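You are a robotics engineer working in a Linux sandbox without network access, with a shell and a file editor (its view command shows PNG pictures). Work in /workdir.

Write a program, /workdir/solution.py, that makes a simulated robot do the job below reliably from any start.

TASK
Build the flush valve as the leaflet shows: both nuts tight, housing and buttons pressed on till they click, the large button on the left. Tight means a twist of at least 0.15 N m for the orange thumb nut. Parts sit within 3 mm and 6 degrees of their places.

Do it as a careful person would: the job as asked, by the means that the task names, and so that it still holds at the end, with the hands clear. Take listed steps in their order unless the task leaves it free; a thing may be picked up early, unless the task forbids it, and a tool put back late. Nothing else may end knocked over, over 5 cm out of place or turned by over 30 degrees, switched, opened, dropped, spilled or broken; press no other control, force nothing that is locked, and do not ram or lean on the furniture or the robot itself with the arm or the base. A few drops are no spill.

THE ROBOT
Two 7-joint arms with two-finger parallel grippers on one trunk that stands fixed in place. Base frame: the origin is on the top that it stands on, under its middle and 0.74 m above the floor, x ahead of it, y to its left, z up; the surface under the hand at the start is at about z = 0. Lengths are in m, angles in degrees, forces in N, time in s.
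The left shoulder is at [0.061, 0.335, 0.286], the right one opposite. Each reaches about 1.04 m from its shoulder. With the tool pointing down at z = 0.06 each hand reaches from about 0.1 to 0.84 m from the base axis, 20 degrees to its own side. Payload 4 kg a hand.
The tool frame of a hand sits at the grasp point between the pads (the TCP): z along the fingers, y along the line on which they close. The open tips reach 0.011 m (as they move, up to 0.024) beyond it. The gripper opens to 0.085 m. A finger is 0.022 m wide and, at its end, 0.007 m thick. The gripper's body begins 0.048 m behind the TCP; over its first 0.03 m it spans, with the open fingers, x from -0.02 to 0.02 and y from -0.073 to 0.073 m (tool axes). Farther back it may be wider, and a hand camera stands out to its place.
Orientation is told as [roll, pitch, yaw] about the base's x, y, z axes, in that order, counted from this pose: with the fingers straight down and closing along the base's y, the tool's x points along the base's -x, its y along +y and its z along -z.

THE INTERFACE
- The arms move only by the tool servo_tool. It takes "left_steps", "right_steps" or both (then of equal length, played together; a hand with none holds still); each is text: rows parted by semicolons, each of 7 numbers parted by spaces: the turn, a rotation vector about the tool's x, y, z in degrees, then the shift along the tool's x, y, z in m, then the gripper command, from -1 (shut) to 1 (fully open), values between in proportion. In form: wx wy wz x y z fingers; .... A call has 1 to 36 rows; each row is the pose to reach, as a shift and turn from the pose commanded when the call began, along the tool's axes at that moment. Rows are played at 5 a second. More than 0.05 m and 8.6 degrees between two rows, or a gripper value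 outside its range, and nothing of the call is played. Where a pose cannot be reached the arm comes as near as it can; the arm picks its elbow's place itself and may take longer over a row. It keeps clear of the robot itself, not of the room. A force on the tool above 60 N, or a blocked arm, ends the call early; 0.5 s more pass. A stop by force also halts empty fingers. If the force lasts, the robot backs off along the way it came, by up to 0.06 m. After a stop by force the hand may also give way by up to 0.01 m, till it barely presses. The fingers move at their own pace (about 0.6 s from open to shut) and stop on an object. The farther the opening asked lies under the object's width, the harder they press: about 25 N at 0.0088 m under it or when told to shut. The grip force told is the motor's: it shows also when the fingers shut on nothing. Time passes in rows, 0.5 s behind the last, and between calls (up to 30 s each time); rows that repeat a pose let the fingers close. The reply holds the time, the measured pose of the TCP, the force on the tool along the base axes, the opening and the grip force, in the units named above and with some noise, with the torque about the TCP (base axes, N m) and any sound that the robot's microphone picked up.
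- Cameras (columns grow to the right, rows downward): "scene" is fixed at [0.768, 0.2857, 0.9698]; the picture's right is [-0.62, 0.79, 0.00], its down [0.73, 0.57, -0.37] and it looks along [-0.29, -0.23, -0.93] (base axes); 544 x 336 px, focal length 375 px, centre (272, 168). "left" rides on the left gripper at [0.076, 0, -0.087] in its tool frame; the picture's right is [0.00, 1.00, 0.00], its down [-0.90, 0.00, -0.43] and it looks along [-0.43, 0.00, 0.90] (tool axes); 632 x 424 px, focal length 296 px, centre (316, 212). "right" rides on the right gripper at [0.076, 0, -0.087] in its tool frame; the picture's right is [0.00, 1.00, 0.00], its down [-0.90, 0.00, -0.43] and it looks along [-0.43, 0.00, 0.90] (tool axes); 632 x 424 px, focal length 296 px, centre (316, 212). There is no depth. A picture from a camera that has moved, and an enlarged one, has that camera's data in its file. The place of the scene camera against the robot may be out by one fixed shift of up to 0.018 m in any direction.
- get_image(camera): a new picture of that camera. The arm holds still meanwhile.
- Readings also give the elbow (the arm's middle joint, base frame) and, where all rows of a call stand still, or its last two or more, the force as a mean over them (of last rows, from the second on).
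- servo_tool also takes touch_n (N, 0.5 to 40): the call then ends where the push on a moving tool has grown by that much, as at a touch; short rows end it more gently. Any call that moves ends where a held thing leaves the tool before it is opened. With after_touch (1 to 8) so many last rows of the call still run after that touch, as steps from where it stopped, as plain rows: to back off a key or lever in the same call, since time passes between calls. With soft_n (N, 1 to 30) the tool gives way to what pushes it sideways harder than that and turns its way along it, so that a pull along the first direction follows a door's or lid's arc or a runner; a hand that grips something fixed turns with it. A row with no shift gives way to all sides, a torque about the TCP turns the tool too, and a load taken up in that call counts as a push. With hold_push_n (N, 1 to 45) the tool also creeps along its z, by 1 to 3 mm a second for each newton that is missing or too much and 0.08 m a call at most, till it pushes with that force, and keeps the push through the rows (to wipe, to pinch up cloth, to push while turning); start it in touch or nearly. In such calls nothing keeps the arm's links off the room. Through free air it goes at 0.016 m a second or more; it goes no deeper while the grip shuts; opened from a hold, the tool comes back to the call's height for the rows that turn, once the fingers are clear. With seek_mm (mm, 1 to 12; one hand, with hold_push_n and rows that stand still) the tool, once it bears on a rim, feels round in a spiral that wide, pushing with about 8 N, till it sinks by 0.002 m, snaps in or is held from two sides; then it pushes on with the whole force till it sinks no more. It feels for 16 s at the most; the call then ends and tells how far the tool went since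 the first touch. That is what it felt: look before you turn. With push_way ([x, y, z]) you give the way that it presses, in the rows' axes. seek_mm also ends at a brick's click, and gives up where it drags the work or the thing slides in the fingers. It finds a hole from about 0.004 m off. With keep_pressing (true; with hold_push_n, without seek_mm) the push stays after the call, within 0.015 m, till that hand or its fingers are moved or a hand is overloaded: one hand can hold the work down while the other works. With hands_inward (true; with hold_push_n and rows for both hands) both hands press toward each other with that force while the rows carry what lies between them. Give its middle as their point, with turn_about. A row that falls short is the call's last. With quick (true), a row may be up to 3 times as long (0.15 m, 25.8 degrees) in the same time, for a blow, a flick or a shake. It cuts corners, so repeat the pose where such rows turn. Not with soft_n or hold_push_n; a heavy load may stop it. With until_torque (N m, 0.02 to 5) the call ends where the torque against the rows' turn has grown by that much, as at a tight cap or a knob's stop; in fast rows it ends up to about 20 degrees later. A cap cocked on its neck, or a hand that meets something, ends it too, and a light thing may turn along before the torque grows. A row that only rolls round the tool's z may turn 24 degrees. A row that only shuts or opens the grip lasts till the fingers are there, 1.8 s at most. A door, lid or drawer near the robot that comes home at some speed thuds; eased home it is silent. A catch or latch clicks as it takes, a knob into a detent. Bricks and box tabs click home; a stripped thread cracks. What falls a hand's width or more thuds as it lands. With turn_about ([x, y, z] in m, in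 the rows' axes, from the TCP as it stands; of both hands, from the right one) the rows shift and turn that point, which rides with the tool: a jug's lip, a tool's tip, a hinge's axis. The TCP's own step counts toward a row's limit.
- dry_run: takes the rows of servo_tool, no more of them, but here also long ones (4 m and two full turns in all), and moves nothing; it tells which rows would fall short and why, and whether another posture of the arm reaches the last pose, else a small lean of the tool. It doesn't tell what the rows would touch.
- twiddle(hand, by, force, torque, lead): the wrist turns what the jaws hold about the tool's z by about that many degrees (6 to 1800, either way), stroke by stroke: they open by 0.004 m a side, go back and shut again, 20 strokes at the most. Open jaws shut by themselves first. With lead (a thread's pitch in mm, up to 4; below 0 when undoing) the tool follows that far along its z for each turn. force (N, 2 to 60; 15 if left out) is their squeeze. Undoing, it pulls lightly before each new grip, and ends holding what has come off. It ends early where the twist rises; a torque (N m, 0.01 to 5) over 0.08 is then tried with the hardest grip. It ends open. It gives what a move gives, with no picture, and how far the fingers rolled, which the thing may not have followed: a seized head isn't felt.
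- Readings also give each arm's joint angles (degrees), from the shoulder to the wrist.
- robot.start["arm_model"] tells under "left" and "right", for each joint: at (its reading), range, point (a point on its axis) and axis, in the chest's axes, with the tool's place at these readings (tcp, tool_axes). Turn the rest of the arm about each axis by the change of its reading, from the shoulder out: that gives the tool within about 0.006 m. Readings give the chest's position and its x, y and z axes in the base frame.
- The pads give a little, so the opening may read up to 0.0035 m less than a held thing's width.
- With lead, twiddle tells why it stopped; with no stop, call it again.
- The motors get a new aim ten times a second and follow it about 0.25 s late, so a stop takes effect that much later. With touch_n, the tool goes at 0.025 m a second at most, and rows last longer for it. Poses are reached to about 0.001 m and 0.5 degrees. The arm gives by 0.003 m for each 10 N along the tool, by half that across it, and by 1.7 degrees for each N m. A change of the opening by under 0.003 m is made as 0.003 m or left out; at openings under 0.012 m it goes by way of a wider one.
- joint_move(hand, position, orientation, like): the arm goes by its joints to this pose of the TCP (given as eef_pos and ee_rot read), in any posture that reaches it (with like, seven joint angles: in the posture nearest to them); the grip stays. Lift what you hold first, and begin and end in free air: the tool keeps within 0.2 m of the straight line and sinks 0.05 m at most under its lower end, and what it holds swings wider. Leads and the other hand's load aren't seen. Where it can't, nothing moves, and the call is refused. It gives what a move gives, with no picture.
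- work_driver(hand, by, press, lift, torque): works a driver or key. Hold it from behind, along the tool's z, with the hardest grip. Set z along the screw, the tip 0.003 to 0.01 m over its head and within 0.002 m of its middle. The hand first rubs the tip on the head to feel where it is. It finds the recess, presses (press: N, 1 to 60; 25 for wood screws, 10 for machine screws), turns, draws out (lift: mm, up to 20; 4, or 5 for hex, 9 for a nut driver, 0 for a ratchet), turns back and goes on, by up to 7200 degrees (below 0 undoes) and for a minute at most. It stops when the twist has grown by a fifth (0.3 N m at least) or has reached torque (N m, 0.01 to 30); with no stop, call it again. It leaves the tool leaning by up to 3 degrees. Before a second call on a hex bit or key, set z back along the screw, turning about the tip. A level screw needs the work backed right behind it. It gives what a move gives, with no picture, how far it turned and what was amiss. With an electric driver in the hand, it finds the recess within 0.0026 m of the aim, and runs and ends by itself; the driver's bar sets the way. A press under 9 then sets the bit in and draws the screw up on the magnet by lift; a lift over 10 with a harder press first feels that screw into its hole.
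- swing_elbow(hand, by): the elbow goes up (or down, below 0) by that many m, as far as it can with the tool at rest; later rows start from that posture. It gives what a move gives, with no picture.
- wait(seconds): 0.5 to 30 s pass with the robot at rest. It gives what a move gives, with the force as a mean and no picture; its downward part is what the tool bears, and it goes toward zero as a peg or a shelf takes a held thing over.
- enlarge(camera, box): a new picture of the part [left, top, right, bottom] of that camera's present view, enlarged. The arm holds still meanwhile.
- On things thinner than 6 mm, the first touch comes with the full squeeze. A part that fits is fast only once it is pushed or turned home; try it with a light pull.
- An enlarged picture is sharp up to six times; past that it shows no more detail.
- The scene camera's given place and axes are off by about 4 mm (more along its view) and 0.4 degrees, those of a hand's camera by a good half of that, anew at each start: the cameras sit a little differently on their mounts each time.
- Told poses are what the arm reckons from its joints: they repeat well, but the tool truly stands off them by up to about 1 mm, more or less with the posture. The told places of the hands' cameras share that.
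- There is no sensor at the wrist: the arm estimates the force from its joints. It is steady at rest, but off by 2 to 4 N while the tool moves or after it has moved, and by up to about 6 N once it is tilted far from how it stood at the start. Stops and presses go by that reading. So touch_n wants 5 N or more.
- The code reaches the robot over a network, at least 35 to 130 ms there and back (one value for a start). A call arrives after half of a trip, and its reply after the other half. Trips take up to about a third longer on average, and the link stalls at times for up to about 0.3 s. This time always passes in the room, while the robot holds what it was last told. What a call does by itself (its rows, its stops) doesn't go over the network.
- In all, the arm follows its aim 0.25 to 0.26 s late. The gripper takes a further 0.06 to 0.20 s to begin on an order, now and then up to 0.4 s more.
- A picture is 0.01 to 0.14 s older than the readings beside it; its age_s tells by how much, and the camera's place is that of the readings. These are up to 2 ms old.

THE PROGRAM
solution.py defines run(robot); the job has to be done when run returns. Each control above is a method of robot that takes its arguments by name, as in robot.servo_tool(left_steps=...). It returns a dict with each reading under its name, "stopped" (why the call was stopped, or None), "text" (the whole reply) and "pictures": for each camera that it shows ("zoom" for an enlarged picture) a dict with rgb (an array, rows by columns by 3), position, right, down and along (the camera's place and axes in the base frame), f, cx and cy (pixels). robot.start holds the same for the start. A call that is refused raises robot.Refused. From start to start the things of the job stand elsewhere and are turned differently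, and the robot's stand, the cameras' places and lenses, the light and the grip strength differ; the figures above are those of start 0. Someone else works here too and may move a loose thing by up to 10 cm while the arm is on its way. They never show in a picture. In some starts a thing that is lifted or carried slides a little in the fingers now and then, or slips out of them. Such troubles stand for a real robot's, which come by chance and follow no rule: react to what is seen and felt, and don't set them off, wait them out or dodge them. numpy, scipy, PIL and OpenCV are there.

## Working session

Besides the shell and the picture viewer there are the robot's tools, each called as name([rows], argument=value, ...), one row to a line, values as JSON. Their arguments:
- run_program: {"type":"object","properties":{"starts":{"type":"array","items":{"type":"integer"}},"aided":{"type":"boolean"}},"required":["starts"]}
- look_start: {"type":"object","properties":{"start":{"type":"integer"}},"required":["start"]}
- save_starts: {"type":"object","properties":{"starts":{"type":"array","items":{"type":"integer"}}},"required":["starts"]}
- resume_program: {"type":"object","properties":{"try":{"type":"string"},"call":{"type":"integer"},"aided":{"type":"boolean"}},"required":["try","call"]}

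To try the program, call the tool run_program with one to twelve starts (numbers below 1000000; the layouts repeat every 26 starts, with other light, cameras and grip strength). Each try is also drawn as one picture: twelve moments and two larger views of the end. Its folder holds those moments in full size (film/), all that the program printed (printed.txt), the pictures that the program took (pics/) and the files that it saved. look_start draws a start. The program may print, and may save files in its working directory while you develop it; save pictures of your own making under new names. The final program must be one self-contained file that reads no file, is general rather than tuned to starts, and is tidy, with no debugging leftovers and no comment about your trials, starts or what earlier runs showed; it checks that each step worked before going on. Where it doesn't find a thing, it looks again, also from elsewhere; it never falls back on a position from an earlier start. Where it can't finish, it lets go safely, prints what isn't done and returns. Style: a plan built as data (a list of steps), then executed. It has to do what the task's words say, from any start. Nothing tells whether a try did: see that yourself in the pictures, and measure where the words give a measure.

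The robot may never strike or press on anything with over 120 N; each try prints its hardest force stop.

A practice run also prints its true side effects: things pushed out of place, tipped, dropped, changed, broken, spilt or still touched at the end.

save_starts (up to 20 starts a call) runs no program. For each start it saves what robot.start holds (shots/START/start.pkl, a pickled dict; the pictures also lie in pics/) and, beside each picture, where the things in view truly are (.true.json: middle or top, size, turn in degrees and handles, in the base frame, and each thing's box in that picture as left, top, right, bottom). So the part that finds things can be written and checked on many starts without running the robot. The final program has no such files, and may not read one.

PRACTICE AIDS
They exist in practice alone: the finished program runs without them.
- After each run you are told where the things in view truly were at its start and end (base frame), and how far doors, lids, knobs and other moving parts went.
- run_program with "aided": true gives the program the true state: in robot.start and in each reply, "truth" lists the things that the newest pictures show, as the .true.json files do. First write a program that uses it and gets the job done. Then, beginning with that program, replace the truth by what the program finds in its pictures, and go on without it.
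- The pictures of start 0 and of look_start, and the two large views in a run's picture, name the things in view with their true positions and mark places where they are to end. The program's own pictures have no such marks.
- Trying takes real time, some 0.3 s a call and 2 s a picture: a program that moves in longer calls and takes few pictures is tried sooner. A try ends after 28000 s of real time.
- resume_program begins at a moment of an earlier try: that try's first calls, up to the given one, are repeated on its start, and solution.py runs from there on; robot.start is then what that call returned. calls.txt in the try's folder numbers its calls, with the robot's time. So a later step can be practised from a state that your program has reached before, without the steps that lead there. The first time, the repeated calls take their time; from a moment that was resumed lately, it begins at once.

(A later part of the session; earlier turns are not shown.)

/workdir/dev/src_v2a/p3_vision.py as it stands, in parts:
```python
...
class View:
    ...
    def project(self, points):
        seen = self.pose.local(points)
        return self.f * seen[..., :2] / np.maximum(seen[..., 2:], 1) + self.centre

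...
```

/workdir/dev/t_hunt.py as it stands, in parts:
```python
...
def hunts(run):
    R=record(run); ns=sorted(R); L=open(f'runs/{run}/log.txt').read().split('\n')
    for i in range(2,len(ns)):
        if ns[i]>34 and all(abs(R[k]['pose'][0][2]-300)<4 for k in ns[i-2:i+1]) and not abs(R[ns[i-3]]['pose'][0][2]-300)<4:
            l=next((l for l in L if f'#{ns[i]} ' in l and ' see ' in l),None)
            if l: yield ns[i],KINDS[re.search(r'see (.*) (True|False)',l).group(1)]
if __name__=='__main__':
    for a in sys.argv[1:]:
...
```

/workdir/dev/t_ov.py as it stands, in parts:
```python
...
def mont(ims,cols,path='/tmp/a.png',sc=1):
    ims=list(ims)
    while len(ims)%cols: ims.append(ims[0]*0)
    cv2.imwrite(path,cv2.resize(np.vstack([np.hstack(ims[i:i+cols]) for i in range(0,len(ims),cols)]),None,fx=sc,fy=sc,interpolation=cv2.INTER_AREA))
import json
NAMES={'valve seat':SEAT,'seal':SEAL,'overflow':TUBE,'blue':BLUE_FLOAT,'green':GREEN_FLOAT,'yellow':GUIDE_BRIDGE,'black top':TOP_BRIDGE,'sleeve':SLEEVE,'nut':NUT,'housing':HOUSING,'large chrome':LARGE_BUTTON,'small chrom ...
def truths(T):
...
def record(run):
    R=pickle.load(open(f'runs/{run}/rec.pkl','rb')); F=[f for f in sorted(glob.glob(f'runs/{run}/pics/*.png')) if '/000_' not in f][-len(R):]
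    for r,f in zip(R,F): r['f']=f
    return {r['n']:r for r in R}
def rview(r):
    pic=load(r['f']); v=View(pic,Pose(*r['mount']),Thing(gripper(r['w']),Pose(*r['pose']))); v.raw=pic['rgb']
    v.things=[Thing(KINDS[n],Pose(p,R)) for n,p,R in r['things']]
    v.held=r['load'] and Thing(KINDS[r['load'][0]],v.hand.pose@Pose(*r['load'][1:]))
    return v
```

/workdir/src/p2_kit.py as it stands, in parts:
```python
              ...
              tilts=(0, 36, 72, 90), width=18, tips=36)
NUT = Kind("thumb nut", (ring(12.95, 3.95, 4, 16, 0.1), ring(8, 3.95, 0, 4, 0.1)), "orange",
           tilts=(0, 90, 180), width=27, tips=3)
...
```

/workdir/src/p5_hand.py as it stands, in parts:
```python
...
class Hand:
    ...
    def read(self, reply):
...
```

```bash
cd /workdir; for s in 77 80 85; do echo "=== $s"; awk '/DONE small float/{f=1} f' runs/029_start$s/log.txt | grep "DROP\|left the tool\|HUNTED\|examine .* at\|chose\|! take\|LAID\|grip \|! l\|load\|DONE\|! hunt\|! ex" | sed 's/truetilt/tt/; s/  */ /g; s/thumb nut//' | cut -c1-130 | head -75; done
```

```text
=== 77
497 #323 DONE small float
497 #323 chose [505.7 240. 35.2] yaw 180 tilt 0 lean 0 crowd 0.0
515 #332 grip top bridge yaw 180 [ 0.1 0.2 -17.4]
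516 #334 load top bridge moved [-0.1 -0.3 -0.1] 0.2 true [ 0.6 -0.3 0.2] 1 w 44.0
520 #336 DROP top bridge [509.4 151.8 235.1]
520 #336 ! line_up Setback('dropped for practice')
542 #350 examine top bridge at [509.6 204.8 14.3] tilt 10.6 err [ 0.8 -0.4 0. ] tt 12
542 #350 HUNTED top bridge at [509.6 204.8 14.3] tilt 10.6 err [ 0.8 -0.4 0. ] tt 12
542 #351 chose [509.9 201.7 39.4] yaw 185 tilt 11 lean 0 crowd 4.8
556 #360 grip top bridge yaw -175 [ 0. 1.6 -25.7]
558 #362 load top bridge moved [-0. 0.1 -0.4] 0.0 true [ 0.8 0.4 -0.2] 12 w 44.0
565 #368 load top bridge moved [-0. 0.4 0. ] 0.1 true [0.2 0.1 0.5] 2 w 44.0
580 #380 examine top bridge at [460.7 -35.9 165.5] tilt 0.2 err [ 0.6 0.1 -0.5] tt 0
580 #380 DONE top bridge
580 #380 chose [475.5 100.2 37.1] yaw 225 tilt 0 lean 0 crowd 0.3
596 #389 grip  yaw -135 [ -0.3 0.3 -26.8]
597 #391 load  moved [ 0.6 0.1 -0. ] 0.3 true [0.8 0.4 0.7] 2 w 26.4
599 #392 DROP  [475.6 100.6 237.2]
599 #392 ! line_up Setback('dropped for practice')
627 #418 examine  at [466. 110.3 25.6] tilt 179.5 err [ 1. 0.3 -0.4] tt 180
627 #418 HUNTED  at [466. 110.3 25.6] tilt 179.5 err [ 1. 0.3 -0.4] tt 180
627 #419 chose [469.2 124.9 36.4] yaw 78 tilt 48 lean 132 crowd 4.1
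640 #428 grip  yaw 75 [ -2. -0.3 -18.8]
642 #430 load  moved [-0.2 -0.3 0.1] 132.2 true [-0.3 -0.2 1.3] 180 w 25.9
659 #440 LAID at [578.8 125.1 266. ]
666 #446 examine  at [580. 181.8 22.8] tilt 90.2 err [ 0. -0.2 -1.2] tt 90
666 #446 chose [580. 191.9 42.8] yaw 270 tilt 0 lean 90 crowd 0.0
677 #455 grip  yaw -90 [ 10.3 -0.1 -20. ]
678 #457 load  moved [-0.1 0.2 -0.4] 90.2 true [-0.9 0.3 0.4] 90 w 25.9
691 #466 LAID at [550.3 165.9 265.3]
697 #472 examine  at [551.9 156.2 21.4] tilt 90.6 err [-0.2 0.2 -2.7] tt 90
697 #473 chose [551.7 181.3 34.6] yaw 90 tilt 49 lean 42 crowd 0.0
709 #482 grip  yaw 91 [ -6.6 -0.3 -28.2]
711 #484 load  moved [-0. -0.4 0.5] 41.8 true [-0.6 -0.1 2.1] 90 w 26.4
720 #488 servo_tool [550.1 224.1 237.6] F [ 1.2 -0.1 -0.5] the held thing left the tool; {'heard': 'thud'} 
720 #488 ! lay_down Setback('the part slipped out of the fingers')
736 #501 examine  at [632.2 173.9 15.5] tilt 179.5 err [ 0.1 -0.1 -0.5] tt 180
736 #501 HUNTED  at [632.2 173.9 15.5] tilt 179.5 err [ 0.1 -0.1 -0.5] tt 180
736 #502 chose [617.3 172.9 25.9] yaw 184 tilt 48 lean 132 crowd 0.0
748 #511 grip  yaw -179 [ -2.4 -0.5 -17.7]
751 #513 load  moved [-0.2 0.2 -0.2] 132.2 true [-0. 0. 0.2] 180 w 25.9
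769 #523 LAID at [580.3 126.4 265.1]
776 #529 examine  at [581.1 181.2 22. ] tilt 90.4 err [ 0.1 0.2 -1. ] tt 90
776 #529 chose [581.1 191.3 42. ] yaw 270 tilt 0 lean 90 crowd 0.0
788 #538 grip  yaw -90 [ 10.6 -0.4 -20. ]
789 #540 load  moved [0.3 0.2 0. ] 90.2 true [-0.3 -0. 1. ] 90 w 26.4
801 #549 LAID at [549.6 167. 265.2]
807 #555 examine  at [552.1 157.4 22.1] tilt 90.4 err [ 0.1 0.4 -2. ] tt 90
807 #556 chose [552.1 182.4 36.2] yaw 90 tilt 48 lean 42 crowd 0.0
819 #565 grip  yaw 90 [ -6.5 -0. -28.4]
821 #567 load  moved [-0.3 0.1 0.3] 42.0 true [-1.6 0. 1.5] 90 w 26.4
828 #571 servo_tool [552.4 278.2 239. ] F [ 0.7 0.9 -1.4] the held thing left the tool; {'heard': 'thud'} 
828 #571 ! lay_down Setback('the part slipped out of the fingers')
879 #602 examine  at [474.5 162.2 9.2] tilt 3.9 err [ 0. 0.1 -0.8] tt 0
879 #602 HUNTED  at [475. 162.1 10. ] tilt 0.0 err [0. 0.1 0. ] tt 0
879 #602 chose [475. 162.1 37.1] yaw 180 tilt 0 lean 0 crowd 8.4
892 #611 grip  yaw -180 [ 0.3 0. -27.4]
894 #613 load  moved [ 0.2 0.3 -0.1] 0.3 true [0.9 0.3 0.4] 3 w 27.2
901 #619 load  moved [ 0.4 -0.1 3.7] 0.4 true [0.2 0.1 4.3] 1 w 25.9
1103 #636 examine  at [460.3 21.4 173.7] tilt 1.2 err [ 0.4 0.3 -0.3] tt 0
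1103 #636 DONE 
1103 #636 chose [475.5 162.2 37.1] yaw 180 tilt 0 lean 0 crowd 0.0
1107 #638 ! take_hold Setback('the  is not where it was')
1158 #668 examine  at [460.7 21.6 193.2] tilt 176.9 err [0.4 0.4 3.2] tt 0
1158 #668 HUNTED  at [460.7 21.6 193.2] tilt 176.9 err [0.4 0.4 3.2] tt 0
1158 #671 chose [474. 28.8 202.3] yaw 208 tilt 51 lean 132 crowd 10.1
1167 #676 ! take_hold Setback('the  is not where it was')
1268 #735 examine  at [460.8 21.6 192.8] tilt 174.1 err [0.1 0.3 2.8] tt 0
1268 #735 HUNTED  at [460.8 21.6 192.8] tilt 174.1 err [0.1 0.3 2.8] tt 0
1268 #739 chose [473.8 29.4 200.9] yaw 211 tilt 54 lean 132 crowd 10.9
1277 #744 ! take_hold Setback('the  is not where it was')
1409 #808 ! hunt Defeat('the  was not found')
=== 80
366 #236 DONE small float
366 #236 chose [504.8 240.4 35.2] yaw 180 tilt 0 lean 0 crowd 0.0
384 #245 grip top bridge yaw -180 [ 0.4 0.2 -17.8]
386 #247 load top bridge moved [ 0.1 0.1 -0.4] 0.4 true [-0.6 0.7 0.3] 1 w 44.0
396 #253 load top bridge moved [-0.5 0.6 -0.6] 0.4 true [-0.4 0.6 -0.1] 0 w 44.0
412 #265 examine top bridge at [459.9 -34.7 165.5] tilt 0.2 err [-0.1 0.3 -0.5] tt 0
412 #265 DONE top bridge
412 #265 chose [474.7 100.6 37.1] yaw 225 tilt 0 lean 0 crowd 0.6
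428 #274 grip  yaw -135 [ -0.1 0.1 -27.2]
430 #276 load  moved [ 0. 0. -0.2] 0.2 true [-0. 0.4 -0.1] 0 w 26.0
434 #278 DROP  [423.3 54.9 236.9]
434 #278 ! line_up Setback('dropped for practice')
463 #304 examine  at [442.1 74.2 9.7] tilt 1.0 err [-0.8 0.3 -0.3] tt 0
463 #304 HUNTED  at [442.2 74.3 10. ] tilt 0.0 err [-0.8 0.3 0. ] tt 0
463 #304 chose [442.2 74.3 37.1] yaw 248 tilt 0 lean 0 crowd 22.3
470 #308 ! take_hold ShortFall('the left arm did not get where it was sent: it fell short')
485 #322 examine  at [442.3 74.3 9.8] tilt 0.8 err [-0.6 0.4 -0.2] tt 0
485 #322 chose [442.4 74.4 37.1] yaw 248 tilt 0 lean 0 crowd 22.2
492 #326 ! take_hold ShortFall('the left arm did not get where it was sent: it fell short')
509 #340 examine  at [442.3 74.3 10.6] tilt 1.2 err [-0.6 0.4 0.6] tt 0
509 #340 chose [442.4 74.4 37.1] yaw 248 tilt 0 lean 0 crowd 22.2
516 #344 ! take_hold ShortFall('the left arm did not get where it was sent: it fell short')
531 #358 examine  at [442.2 74.2 10.2] tilt 1.2 err [-0.7 0.3 0.2] tt 0
531 #358 chose [442.3 74.3 37.1] yaw 248 tilt 0 lean 0 crowd 22.3
538 #362 ! take_hold ShortFall('the left arm did not get where it was sent: it fell short')
553 #376 examine  at [442.5 73.9 9.2] tilt 1.3 err [-0.5 0. -0.8] tt 0
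553 #376 chose [442.5 74. 37.1] yaw 248 tilt 0 lean 0 crowd 22.6
559 #380 ! take_hold ShortFall('the left arm did not get where it was sent: it fell short')
575 #394 examine  at [442.4 74.3 10.3] tilt 1.1 err [-0.6 0.4 0.3] tt 0
575 #394 chose [442.4 74.4 37.1] yaw 248 tilt 0 lean 0 crowd 22.0
581 #398 ! take_hold ShortFall('the left arm did not get where it was sent: it fell short')
596 #412 examine  at [442.4 74.4 9.7] tilt 0.7 err [-0.5 0.4 -0.3] tt 0
596 #412 chose [442.5 74.4 37.1] yaw 248 tilt 0 lean 0 crowd 22.1
603 #416 ! take_hold ShortFall('the left arm did not get where it was sent: it fell short')
620 #430 examine  at [442.1 74.2 10. ] tilt 1.0 err [-0.8 0.3 -0. ] tt 0
620 #430 chose [442.2 74.3 37.1] yaw 248 tilt 0 lean 0 crowd 22.3
627 #434 ! take_hold ShortFall('the left arm did not get where it was sent: it fell short')
643 #448 examine  at [442.4 74.1 9.6] tilt 1.2 err [-0.6 0.3 -0.4] tt 0
643 #448 chose [442.4 74.3 37.1] yaw 248 tilt 0 lean 0 crowd 22.3
650 #452 ! take_hold ShortFall('the left arm did not get where it was sent: it fell short')
=== 85
430 #278 DONE small float
430 #278 chose [505.6 239.4 35.2] yaw 180 tilt 0 lean 0 crowd 0.0
451 #287 grip top bridge yaw 180 [ 0.1 -0.1 -17.6]
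452 #289 load top bridge moved [0.2 0.1 0.1] 0.1 true [ 0.5 -0.7 1.1] 1 w 44.0
460 #293 DROP top bridge [461.3 -36.2 234.2]
460 #293 ! line_up Setback('dropped for practice')
708 #359 ! hunt Defeat('the top bridge was not found')
```

```bash
cd /workdir; cat > /tmp/x.py <<'E'
exec(open('dev/t_hunt.py').read().split("if __name__")[0])
ims=[]
for run,n0 in (('029_start81',533),('029_start79',486),('029_start78',605),('029_start76',671)):
    R=record(run); ns=sorted(R)
    for n,k in hunts(run):
        if n>n0:
            U=[u for u in R[n]['truth'] if 'small chrome' in u['name']]
            print(run,n,R[n]['pose'][0],[(u['centre'],u['tilt']) for u in U])
    n=next(n for n,k in hunts(run) if n>n0); i=ns.index(n)
    c=[np.array(u['centre'])*1e3 for m in ns[i-2:] for u in R[m]['truth'] if 'small chrome' in u['name']][0]
    for m in ns[i-2:i+1]:
        v=rview(R[m]); p=v.project(c[None])[0]; x,y=np.clip(p,(60,45),v.size-(60,45)).astype(int)
        im=cv2.resize(v.raw[y-45:y+45,x-60:x+60,::-1],None,fx=3.3,fy=3.3,interpolation=cv2.INTER_CUBIC); ims.append(im)
mont(ims,3)
E
python3 /tmp/x.py
```

```text
029_start81 544 [404.8  98.9 300.8] [([0.37, 0.237, 0.019], 90)]
029_start81 562 [444.3 125.6 300.7] [([0.37, 0.237, 0.019], 90)]
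029_start79 497 [446.  -74.9 300.2] []
029_start79 515 [ 443.8 -115.9  299.7] []
029_start79 540 [ 593.2 -116.2  300.1] []
029_start79 554 [445.  125.  300.7] []
029_start79 572 [594.  123.9 300. ] []
029_start79 591 [ 443.5 -354.9  300.7] [([0.392, -0.04, 0.018], 90)]
029_start79 617 [ 418.2 -172.7  300.7] [([0.392, -0.04, 0.018], 90)]
029_start79 635 [ 442.9 -115.2  300.1] []
029_start79 659 [ 594.2 -116.4  300.3] []
029_start79 692 [ 443.3 -356.   300.3] [([0.392, -0.04, 0.018], 90)]
029_start79 716 [ 593.3 -357.   299.7] [([0.392, -0.04, 0.018], 90)]
029_start79 741 [444.3 125.2 300.3] [([0.392, -0.04, 0.018], 90)]
029_start79 765 [594.  123.7 300.4] [([0.392, -0.04, 0.018], 90)]
029_start78 616 [469.6 -12.9 301. ] [([0.27, 0.043, 0.009], 90)]
029_start78 637 [430.  -74.1 299.4] [([0.27, 0.043, 0.009], 90)]
029_start78 656 [442.8 -14.1 300.1] [([0.27, 0.043, 0.009], 90)]
029_start78 708 [ 443.2 -254.7  299.3] [([0.27, 0.043, 0.009], 90)]
029_start78 726 [ 593.6 -255.   299.8] [([0.27, 0.043, 0.009], 90)]
029_start78 757 [442.2 226.2 300. ] [([0.27, 0.043, 0.009], 90)]
029_start78 792 [415.9  41.4 299.9] [([0.27, 0.043, 0.009], 90)]
029_start78 811 [443.6 -15.  300. ] [([0.27, 0.043, 0.009], 90)]
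029_start78 832 [460.4   1.  299.4] [([0.27, 0.043, 0.009], 90)]
029_start78 850 [443.5 -14.8 300.4] [([0.27, 0.043, 0.009], 90)]
029_start78 899 [443.2 225.3 299.1] [([0.27, 0.043, 0.009], 90)]
029_start78 924 [ 444.1 -254.5  299.7] [([0.27, 0.043, 0.009], 90)]
029_start78 955 [593.5 224.8 299.5] [([0.27, 0.043, 0.009], 90)]
029_start78 986 [ 593.2 -254.4  299.6] [([0.27, 0.043, 0.009], 90)]
029_start76 689 [ 501.8 -111.   299.3] [([0.429, 0.027, 0.035], 0)]
029_start76 704 [ 468.9 -201.3  299.7] [([0.429, 0.027, 0.035], 0)]
029_start76 722 [ 445.2 -114.6  300. ] [([0.429, 0.027, 0.035], 0)]
029_start76 740 [ 594.5 -114.8  299.2] [([0.429, 0.027, 0.035], 0)]
029_start76 766 [ 445.  -355.2  299.9] [([0.429, 0.027, 0.035], 0)]
029_start76 784 [ 595.1 -354.1  299.9] [([0.429, 0.027, 0.035], 0)]
029_start76 803 [443.5 125.  299.9] [([0.429, 0.027, 0.035], 0)]
```

View /tmp/a.png

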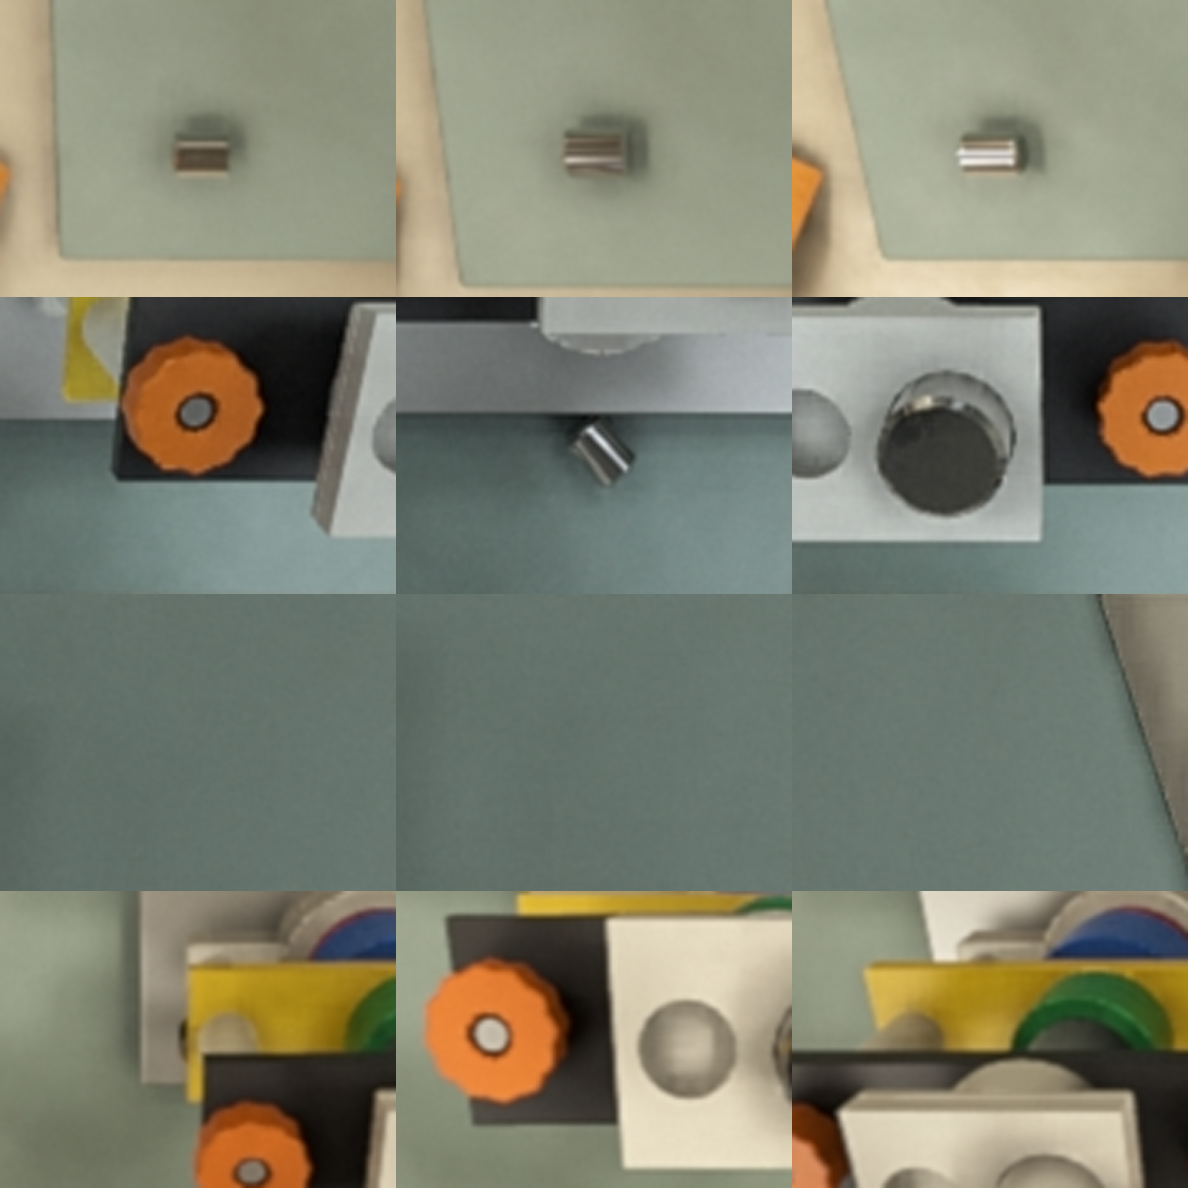

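```bash
cd /workdir; wc -l src/*; cat src/p1_geometry* src/p2_kit*
```

```text
  202 src/p1_geometry.py
  140 src/p2_kit.py
  202 src/p3_vision.py
  175 src/p4_find.py
  216 src/p5_hand.py
   37 src/p6_plan.py
  414 src/p7_job.py
 1386 total
"""Builds the flush valve as its leaflet shows.

Lengths are in millimetres and angles in degrees, except where the robot is spoken to. The parts
are found by matching the edges of their known shapes in the pictures of the hand cameras.
"""
from contextlib import suppress
from dataclasses import dataclass
from functools import cached_property
from itertools import combinations, product

import cv2
import numpy as np
from scipy.fft import fft2, ifft2
from scipy.spatial import cKDTree
from scipy.spatial.transform import Rotation


class Setback(Exception):
    """Something did not work out; the step may be tried again."""


class ShortFall(Setback):
    """An arm did not get where it was sent."""


class Defeat(Exception):
    """The job cannot be finished."""


# ---------------------------------------------------------------- geometry

UP = np.array([0.0, 0.0, 1.0])


def norm(vectors):
    return np.linalg.norm(vectors, axis=-1)


def unit(vectors):
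    return vectors / np.maximum(norm(vectors), 1e-9)[..., None]


def rotation(vector):
    return Rotation.from_rotvec(np.radians(vector)).as_matrix()


def rotation_vector(matrix):
    return np.degrees(Rotation.from_matrix(matrix).as_rotvec())


def wrapped(angle, period=360):
    return (angle + period / 2) % period - period / 2


class Pose:
    """A rigid placement: the position p, and the axes as the columns of R."""

    def __init__(self, p=(0, 0, 0), R=np.eye(3)):
        self.p, self.R = np.array(p, float), np.array(R, float)

    def __matmul__(self, other):
        axes = self.R @ other.R
        return Pose(self.apply(other.p), 1.5 * axes - 0.5 * axes @ axes.T @ axes)   # kept orthonormal

    def inverse(self):
        return Pose(-self.p @ self.R, self.R.T)

    def apply(self, points):
        return np.asarray(points) @ self.R.T + self.p

    def local(self, points):
        return (np.asarray(points) - self.p) @ self.R

    def shifted(self, x=0, y=0, z=0):
        return Pose(self.p + (x, y, z), self.R)

    def at_height(self, z):
        return Pose((*self.p[:2], z), self.R)

    def backed(self, distance):
        return self @ Pose(UP * distance)

    def nudged(self, twist):
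        """The pose after a shift along and a turn about its own axes."""
        return self @ Pose(twist[:3], rotation(twist[3:]))

    def twist_to(self, other):
        return np.concatenate([self.local(other.p), rotation_vector(self.R.T @ other.R)])

    @property
    def yaw(self):
        return np.degrees(np.arctan2(-self.R[0, 1], self.R[1, 1]))

    @property
    def tilt(self):
        return np.degrees(np.arccos(np.clip(self.R[2, 2], -1, 1)))


def upright(p, yaw=0):
    return Pose(p, rotation(UP * yaw))


def pitched(angle):
    return Pose(R=rotation([0, angle, 0]))


def circle(centre, radius):
    """Points on a level circle, with its direction at each."""
    angles = np.linspace(0, 2 * np.pi, int(np.clip(3 * radius, 20, 60)), endpoint=False)
    outward = np.column_stack([np.cos(angles), np.sin(angles), 0 * angles])
    return np.hstack([centre + radius * outward, np.cross(UP, outward)])


def line(start, end):
    """Points on a straight line, with its direction at each."""
    way = np.subtract(end, start)
    count = int(np.clip(norm(way) / 3, 1, 30))
    shares = (np.arange(count)[:, None] + 0.5) / count
    return np.hstack([start + shares * way, np.tile(unit(way), (count, 1))])


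@dataclass(frozen=True)
class Solid:
    """An upright prism: round if size is a radius, a box if it is (length, width)."""
    size: object
    low: float
    high: float
    x: float = 0
    y: float = 0
    holes: tuple = ()       # (x, radius) of each
    bevel: float = 0        # by how much its edges are eased
    cap: bool = False       # the top of a taper, whose sides show no edges

    @property
    def round(self):
        return np.isscalar(self.size)

    def corners(self, z, inset=0):
        half = np.array(self.size) / 2 - inset
        return [np.array([self.x + a * half[0], self.y + b * half[1], z])
                for a, b in ((1, 1), (-1, 1), (-1, -1), (1, -1))]

    def outline(self, z, inset=0):
        if self.round:
            return circle((self.x, self.y, z), self.size - inset)
        corners = self.corners(z, inset)
        return np.vstack([line(corners[k - 1], corners[k]) for k in range(4)])

    @cached_property
    def rims(self):
        """The edges of its two ends."""
        ends = [self.high - self.bevel] + [self.low + self.bevel] * (not self.cap)
        holes = [circle((self.x + x, self.y, z), radius + self.bevel)
                 for z in ends for x, radius in self.holes]
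        return np.vstack([self.outline(z, self.bevel) for z in ends] + holes)

    def flanks(self, eye):
        """The upright edges, as they stand out when seen from the eye."""
        if self.cap:
            return np.zeros((0, 6))
        if self.round:
            centre = np.array([self.x, self.y, self.low])
            toward = (eye - centre) * (1, 1, 0)
            cosine = min(self.size / max(norm(toward), 1e-6), 1)
            feet = [centre + self.size * (cosine * unit(toward) + side * np.sqrt(1 - cosine ** 2)
                                          * np.cross(UP, unit(toward))) for side in (1, -1)]
        else:
            feet = self.corners(self.low)
        rise = UP * (self.high - self.low - 2 * self.bevel)
        return np.vstack([line(foot, foot + rise) for foot in feet])

    def distance(self, points):
        """How far the points lie outside the outline, seen from above; below 0 inside it."""
        flat = points[:, :2] - (self.x, self.y)
        return norm(flat) - self.size if self.round else (abs(flat) - np.array(self.size) / 2).max(1)

    def hides(self, points, eye):
        """Whether the solid stands between each of the points and the eye."""
        skin = 0.15 + self.bevel
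        start = points - (self.x, self.y, (self.low + self.high) / 2)
        way = eye - points + 1e-7
        footprint = (2 * self.size,) * 2 if self.round else self.size
        half = np.array([*footprint, self.high - self.low]) / 2 - skin
        bounds = np.sort([(-half - start) / way, (half - start) / way], axis=0)
        enter, leave = np.maximum(bounds[0].max(1), 0), np.minimum(bounds[1].min(1), 1)
        start, way = start[:, :2], way[:, :2]
        if self.round:
            nearest = -(start * way).sum(1) / norm(way) ** 2
            miss = norm(start + nearest[:, None] * way)
            chord = np.sqrt(np.maximum(half[0] ** 2 - miss ** 2, 0)) / norm(way)
            enter, leave = np.maximum(enter, nearest - chord), np.minimum(leave, nearest + chord)
        hidden = leave > enter
        for x, radius in self.holes:
            ends = [norm(start + share[:, None] * way - (x, 0)) for share in (enter, leave)]
            hidden &= np.maximum(*ends) > radius + skin
        return hidden


def ring(outer, inner, low, high, bevel=0):
    return Solid(outer, low, high, holes=((0, inner),), bevel=bevel)


# ---------------------------------------------------------------- the kit

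BOARD = 10      # height of the board on which the kit is laid out
STUD = 56       # from the middle of the seat to each stud
LARGE_HOLE, SMALL_HOLE = -12.5, 16.5    # along the housing, from its middle


@dataclass(frozen=True)
class Kind:
    """A sort of part. Its solids stand on the origin; x runs along its length."""
    name: str
    solids: tuple
    colour: str = ""
    period: float = 0       # the turn after which it looks the same; 0 if it is round
    rests: float = BOARD    # height of its foot where it is laid out
    holder: Solid = None    # in or on which it is laid out
    tilts: tuple = (0,)     # at which it can lie on a level top
    width: float = 0        # between the fingers
    tips: float = 0         # height of the fingertips over its foot
    aside: float = 0        # from its axis to the grip
    handles: tuple = (0,)   # where along its length it can be gripped

    @cached_property
    def height(self):
        return max(solid.high for solid in self.solids)

    @cached_property
    def rims(self):
        return np.vstack([solid.rims for solid in self.solids])

    @cached_property
    def radius(self):
        return norm(self.rims[:, :2]).max()

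    @property
    def reversible(self):
        return len(self.solids) == 1


SEAT = Kind("valve seat", (
    Solid((170, 110), 0, 13.2, bevel=0.6),
    Solid(34.2, 13.2, 39, bevel=0.3),
    ring(16.2, 13.3, 39, 45.3, 0.2),
    *(solid for x in (-STUD, STUD) for solid in (
        Solid(7.2, 31, 88, x, bevel=0.3), Solid(4, 88, 176.5, x), Solid(3, 176.5, 178, x, cap=True))),
), period=180)
KIT_BOARD = Solid((660, 280), 0, BOARD)
BENCH = Kind("board and free table", (KIT_BOARD, Solid((900, 440), -1, 0, y=-60)))     # round the seat
SEAL = Kind("seal", (ring(26, 17, 0, 7, 0.4),), "red", rests=BOARD + 8, holder=Solid(26, 0, 8),
            width=12.5, tips=2.5, aside=19.5)
TUBE = Kind("overflow tube", (
    Solid(14.5, 21, 143.5), Solid(12.7, 143.5, 149, holes=((0, 11.5),), cap=True),
    Solid(25.8, 17, 21, bevel=0.3), Solid(12.5, 0, 17, bevel=0.3),
), "grey", holder=Solid(17.5, 0, 15), tilts=(0, 92, 98), width=29, tips=115)
BLUE_FLOAT = Kind("large float", (ring(27, 15.25, 0, 30, 0.3),), "blue", tilts=(0, 90), width=54, tips=11)
GREEN_FLOAT = Kind("small float", (ring(22, 15.25, 0, 24, 0.3),), "green", tilts=(0, 90), width=44, tips=6)
BRIDGE_PLATE = Solid((136, 44), 0, 8, holes=((-STUD, 4.8), (0, 15.3), (STUD, 4.8)))
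RAILS = Solid((80, 30), 0, 8)
GUIDE_BRIDGE = Kind("guide bridge", (BRIDGE_PLATE,), "yellow", period=180, rests=BOARD + 8,
                    holder=RAILS, width=44, tips=-5, handles=(0, 30, -30))
TOP_BRIDGE = Kind("top bridge", (BRIDGE_PLATE, ring(19, 15.4, 8, 24, 0.3)), "black", period=180,
                  rests=BOARD + 8, holder=RAILS, tilts=(0, 175), width=44, tips=-5,
                  handles=(0, 30, -30))
SLEEVE = Kind("spacer sleeve", (ring(9, 4.6, 0, 60, 0.3),), "white", holder=Solid(13.5, 0, 14),
              tilts=(0, 36, 72, 90), width=18, tips=36)
NUT = Kind("thumb nut", (ring(12.95, 3.95, 4, 16, 0.1), ring(8, 3.95, 0, 4, 0.1)), "orange",
           tilts=(0, 90, 180), width=27, tips=3)
HOUSING = Kind("button housing", (
    Solid((60, 46), 18, 28, holes=((LARGE_HOLE, 12.7), (SMALL_HOLE, 9.2))), Solid(22, 0, 18),
), "white", period=360, tilts=(0, 66, 180), width=46, tips=10)
LARGE_BUTTON = Kind("large button", (Solid(12, 0, 20.4), Solid(10.5, 20.4, 22, cap=True)),
                    tilts=(0, 90, 180), width=24, tips=10)
SMALL_BUTTON = Kind("small button", (Solid(8.5, 0, 20.4), Solid(7, 20.4, 22, cap=True)),
                    tilts=(0, 90, 180), width=17, tips=10)


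@dataclass(eq=False)
class Thing:
    kind: Kind
    pose: Pose

    @property
    def middle(self):
        return self.pose.apply(UP * self.kind.height / 2)

    @property
    def hull(self):
        return self.pose.apply(self.kind.rims[:, :3])

    @property
    def bottom(self):
        return self.hull[:, 2].min()

    def moved(self, frame, twist):
        """The thing after a shift along and a turn about the axes of this frame."""
        return Thing(self.kind, frame.nudged(twist) @ frame.inverse() @ self.pose)

    def flipped(self):
        return Thing(self.kind, self.pose.backed(self.kind.height) @ pitched(180))

    def edges(self, eye):
        """Points on its edges as they would stand out from the eye, and the edges' directions."""
        eye = self.pose.local(eye)
        edges = np.vstack([self.kind.rims, *(solid.flanks(eye) for solid in self.kind.solids)])
        return self.pose.apply(edges[:, :3]), edges[:, 3:] @ self.pose.R.T

    def hides(self, points, eye):
        points, eye = self.pose.local(points), self.pose.local(eye)
        return np.any([solid.hides(points, eye) for solid in self.kind.solids], axis=0)


def fingertip(opening):
    """How far the fingertips reach beyond the TCP; the fingers swing on links."""
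    return np.sqrt(57.15 ** 2 - (opening / 2 - 5.4) ** 2) - 32.5


def gripper(opening):
    """The hand as it points down with its TCP at the origin; it closes along y."""
    tip, half = -fingertip(opening), opening / 2
    fingers = [Solid((width, outer - inner), tip + low, high, y=side * (outer + inner) / 2)
               for side in (-1, 1)
               for width, inner, outer, low, high in (
                   (22, half, half + 7.5, 0, 48), (22, half, half + 13, 7, 48),
                   (40, half + 2, min(half + 36, 73), 37, 48))]
    return Kind("hand", (*fingers, Solid((40, 146), 48, 105), Solid(38, 78, 200)))


CAMERA = Kind("camera", (Solid((36, 26), 84, 200, -83), Solid((40, 26), 102, 200, -52),
                         Solid((26, 26), 86, 200, 43), Solid((42, 92), 135, 200, -60)))
LENS = np.array([-76, 0, 87])


def crowding(pose, opening, things, wanted=14):
    """How far the hand, coming along its axis to this pose, falls short of the wanted gap."""
    points = pose.local(np.vstack([thing.hull for thing in things]))
    gaps = [np.maximum(solid.distance(points), solid.low - points[:, 2]).min()
            for solid in gripper(opening).solids + CAMERA.solids]
    return (np.maximum(wanted - np.array(gaps), 0) ** 3).sum() ** (1 / 3)
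```

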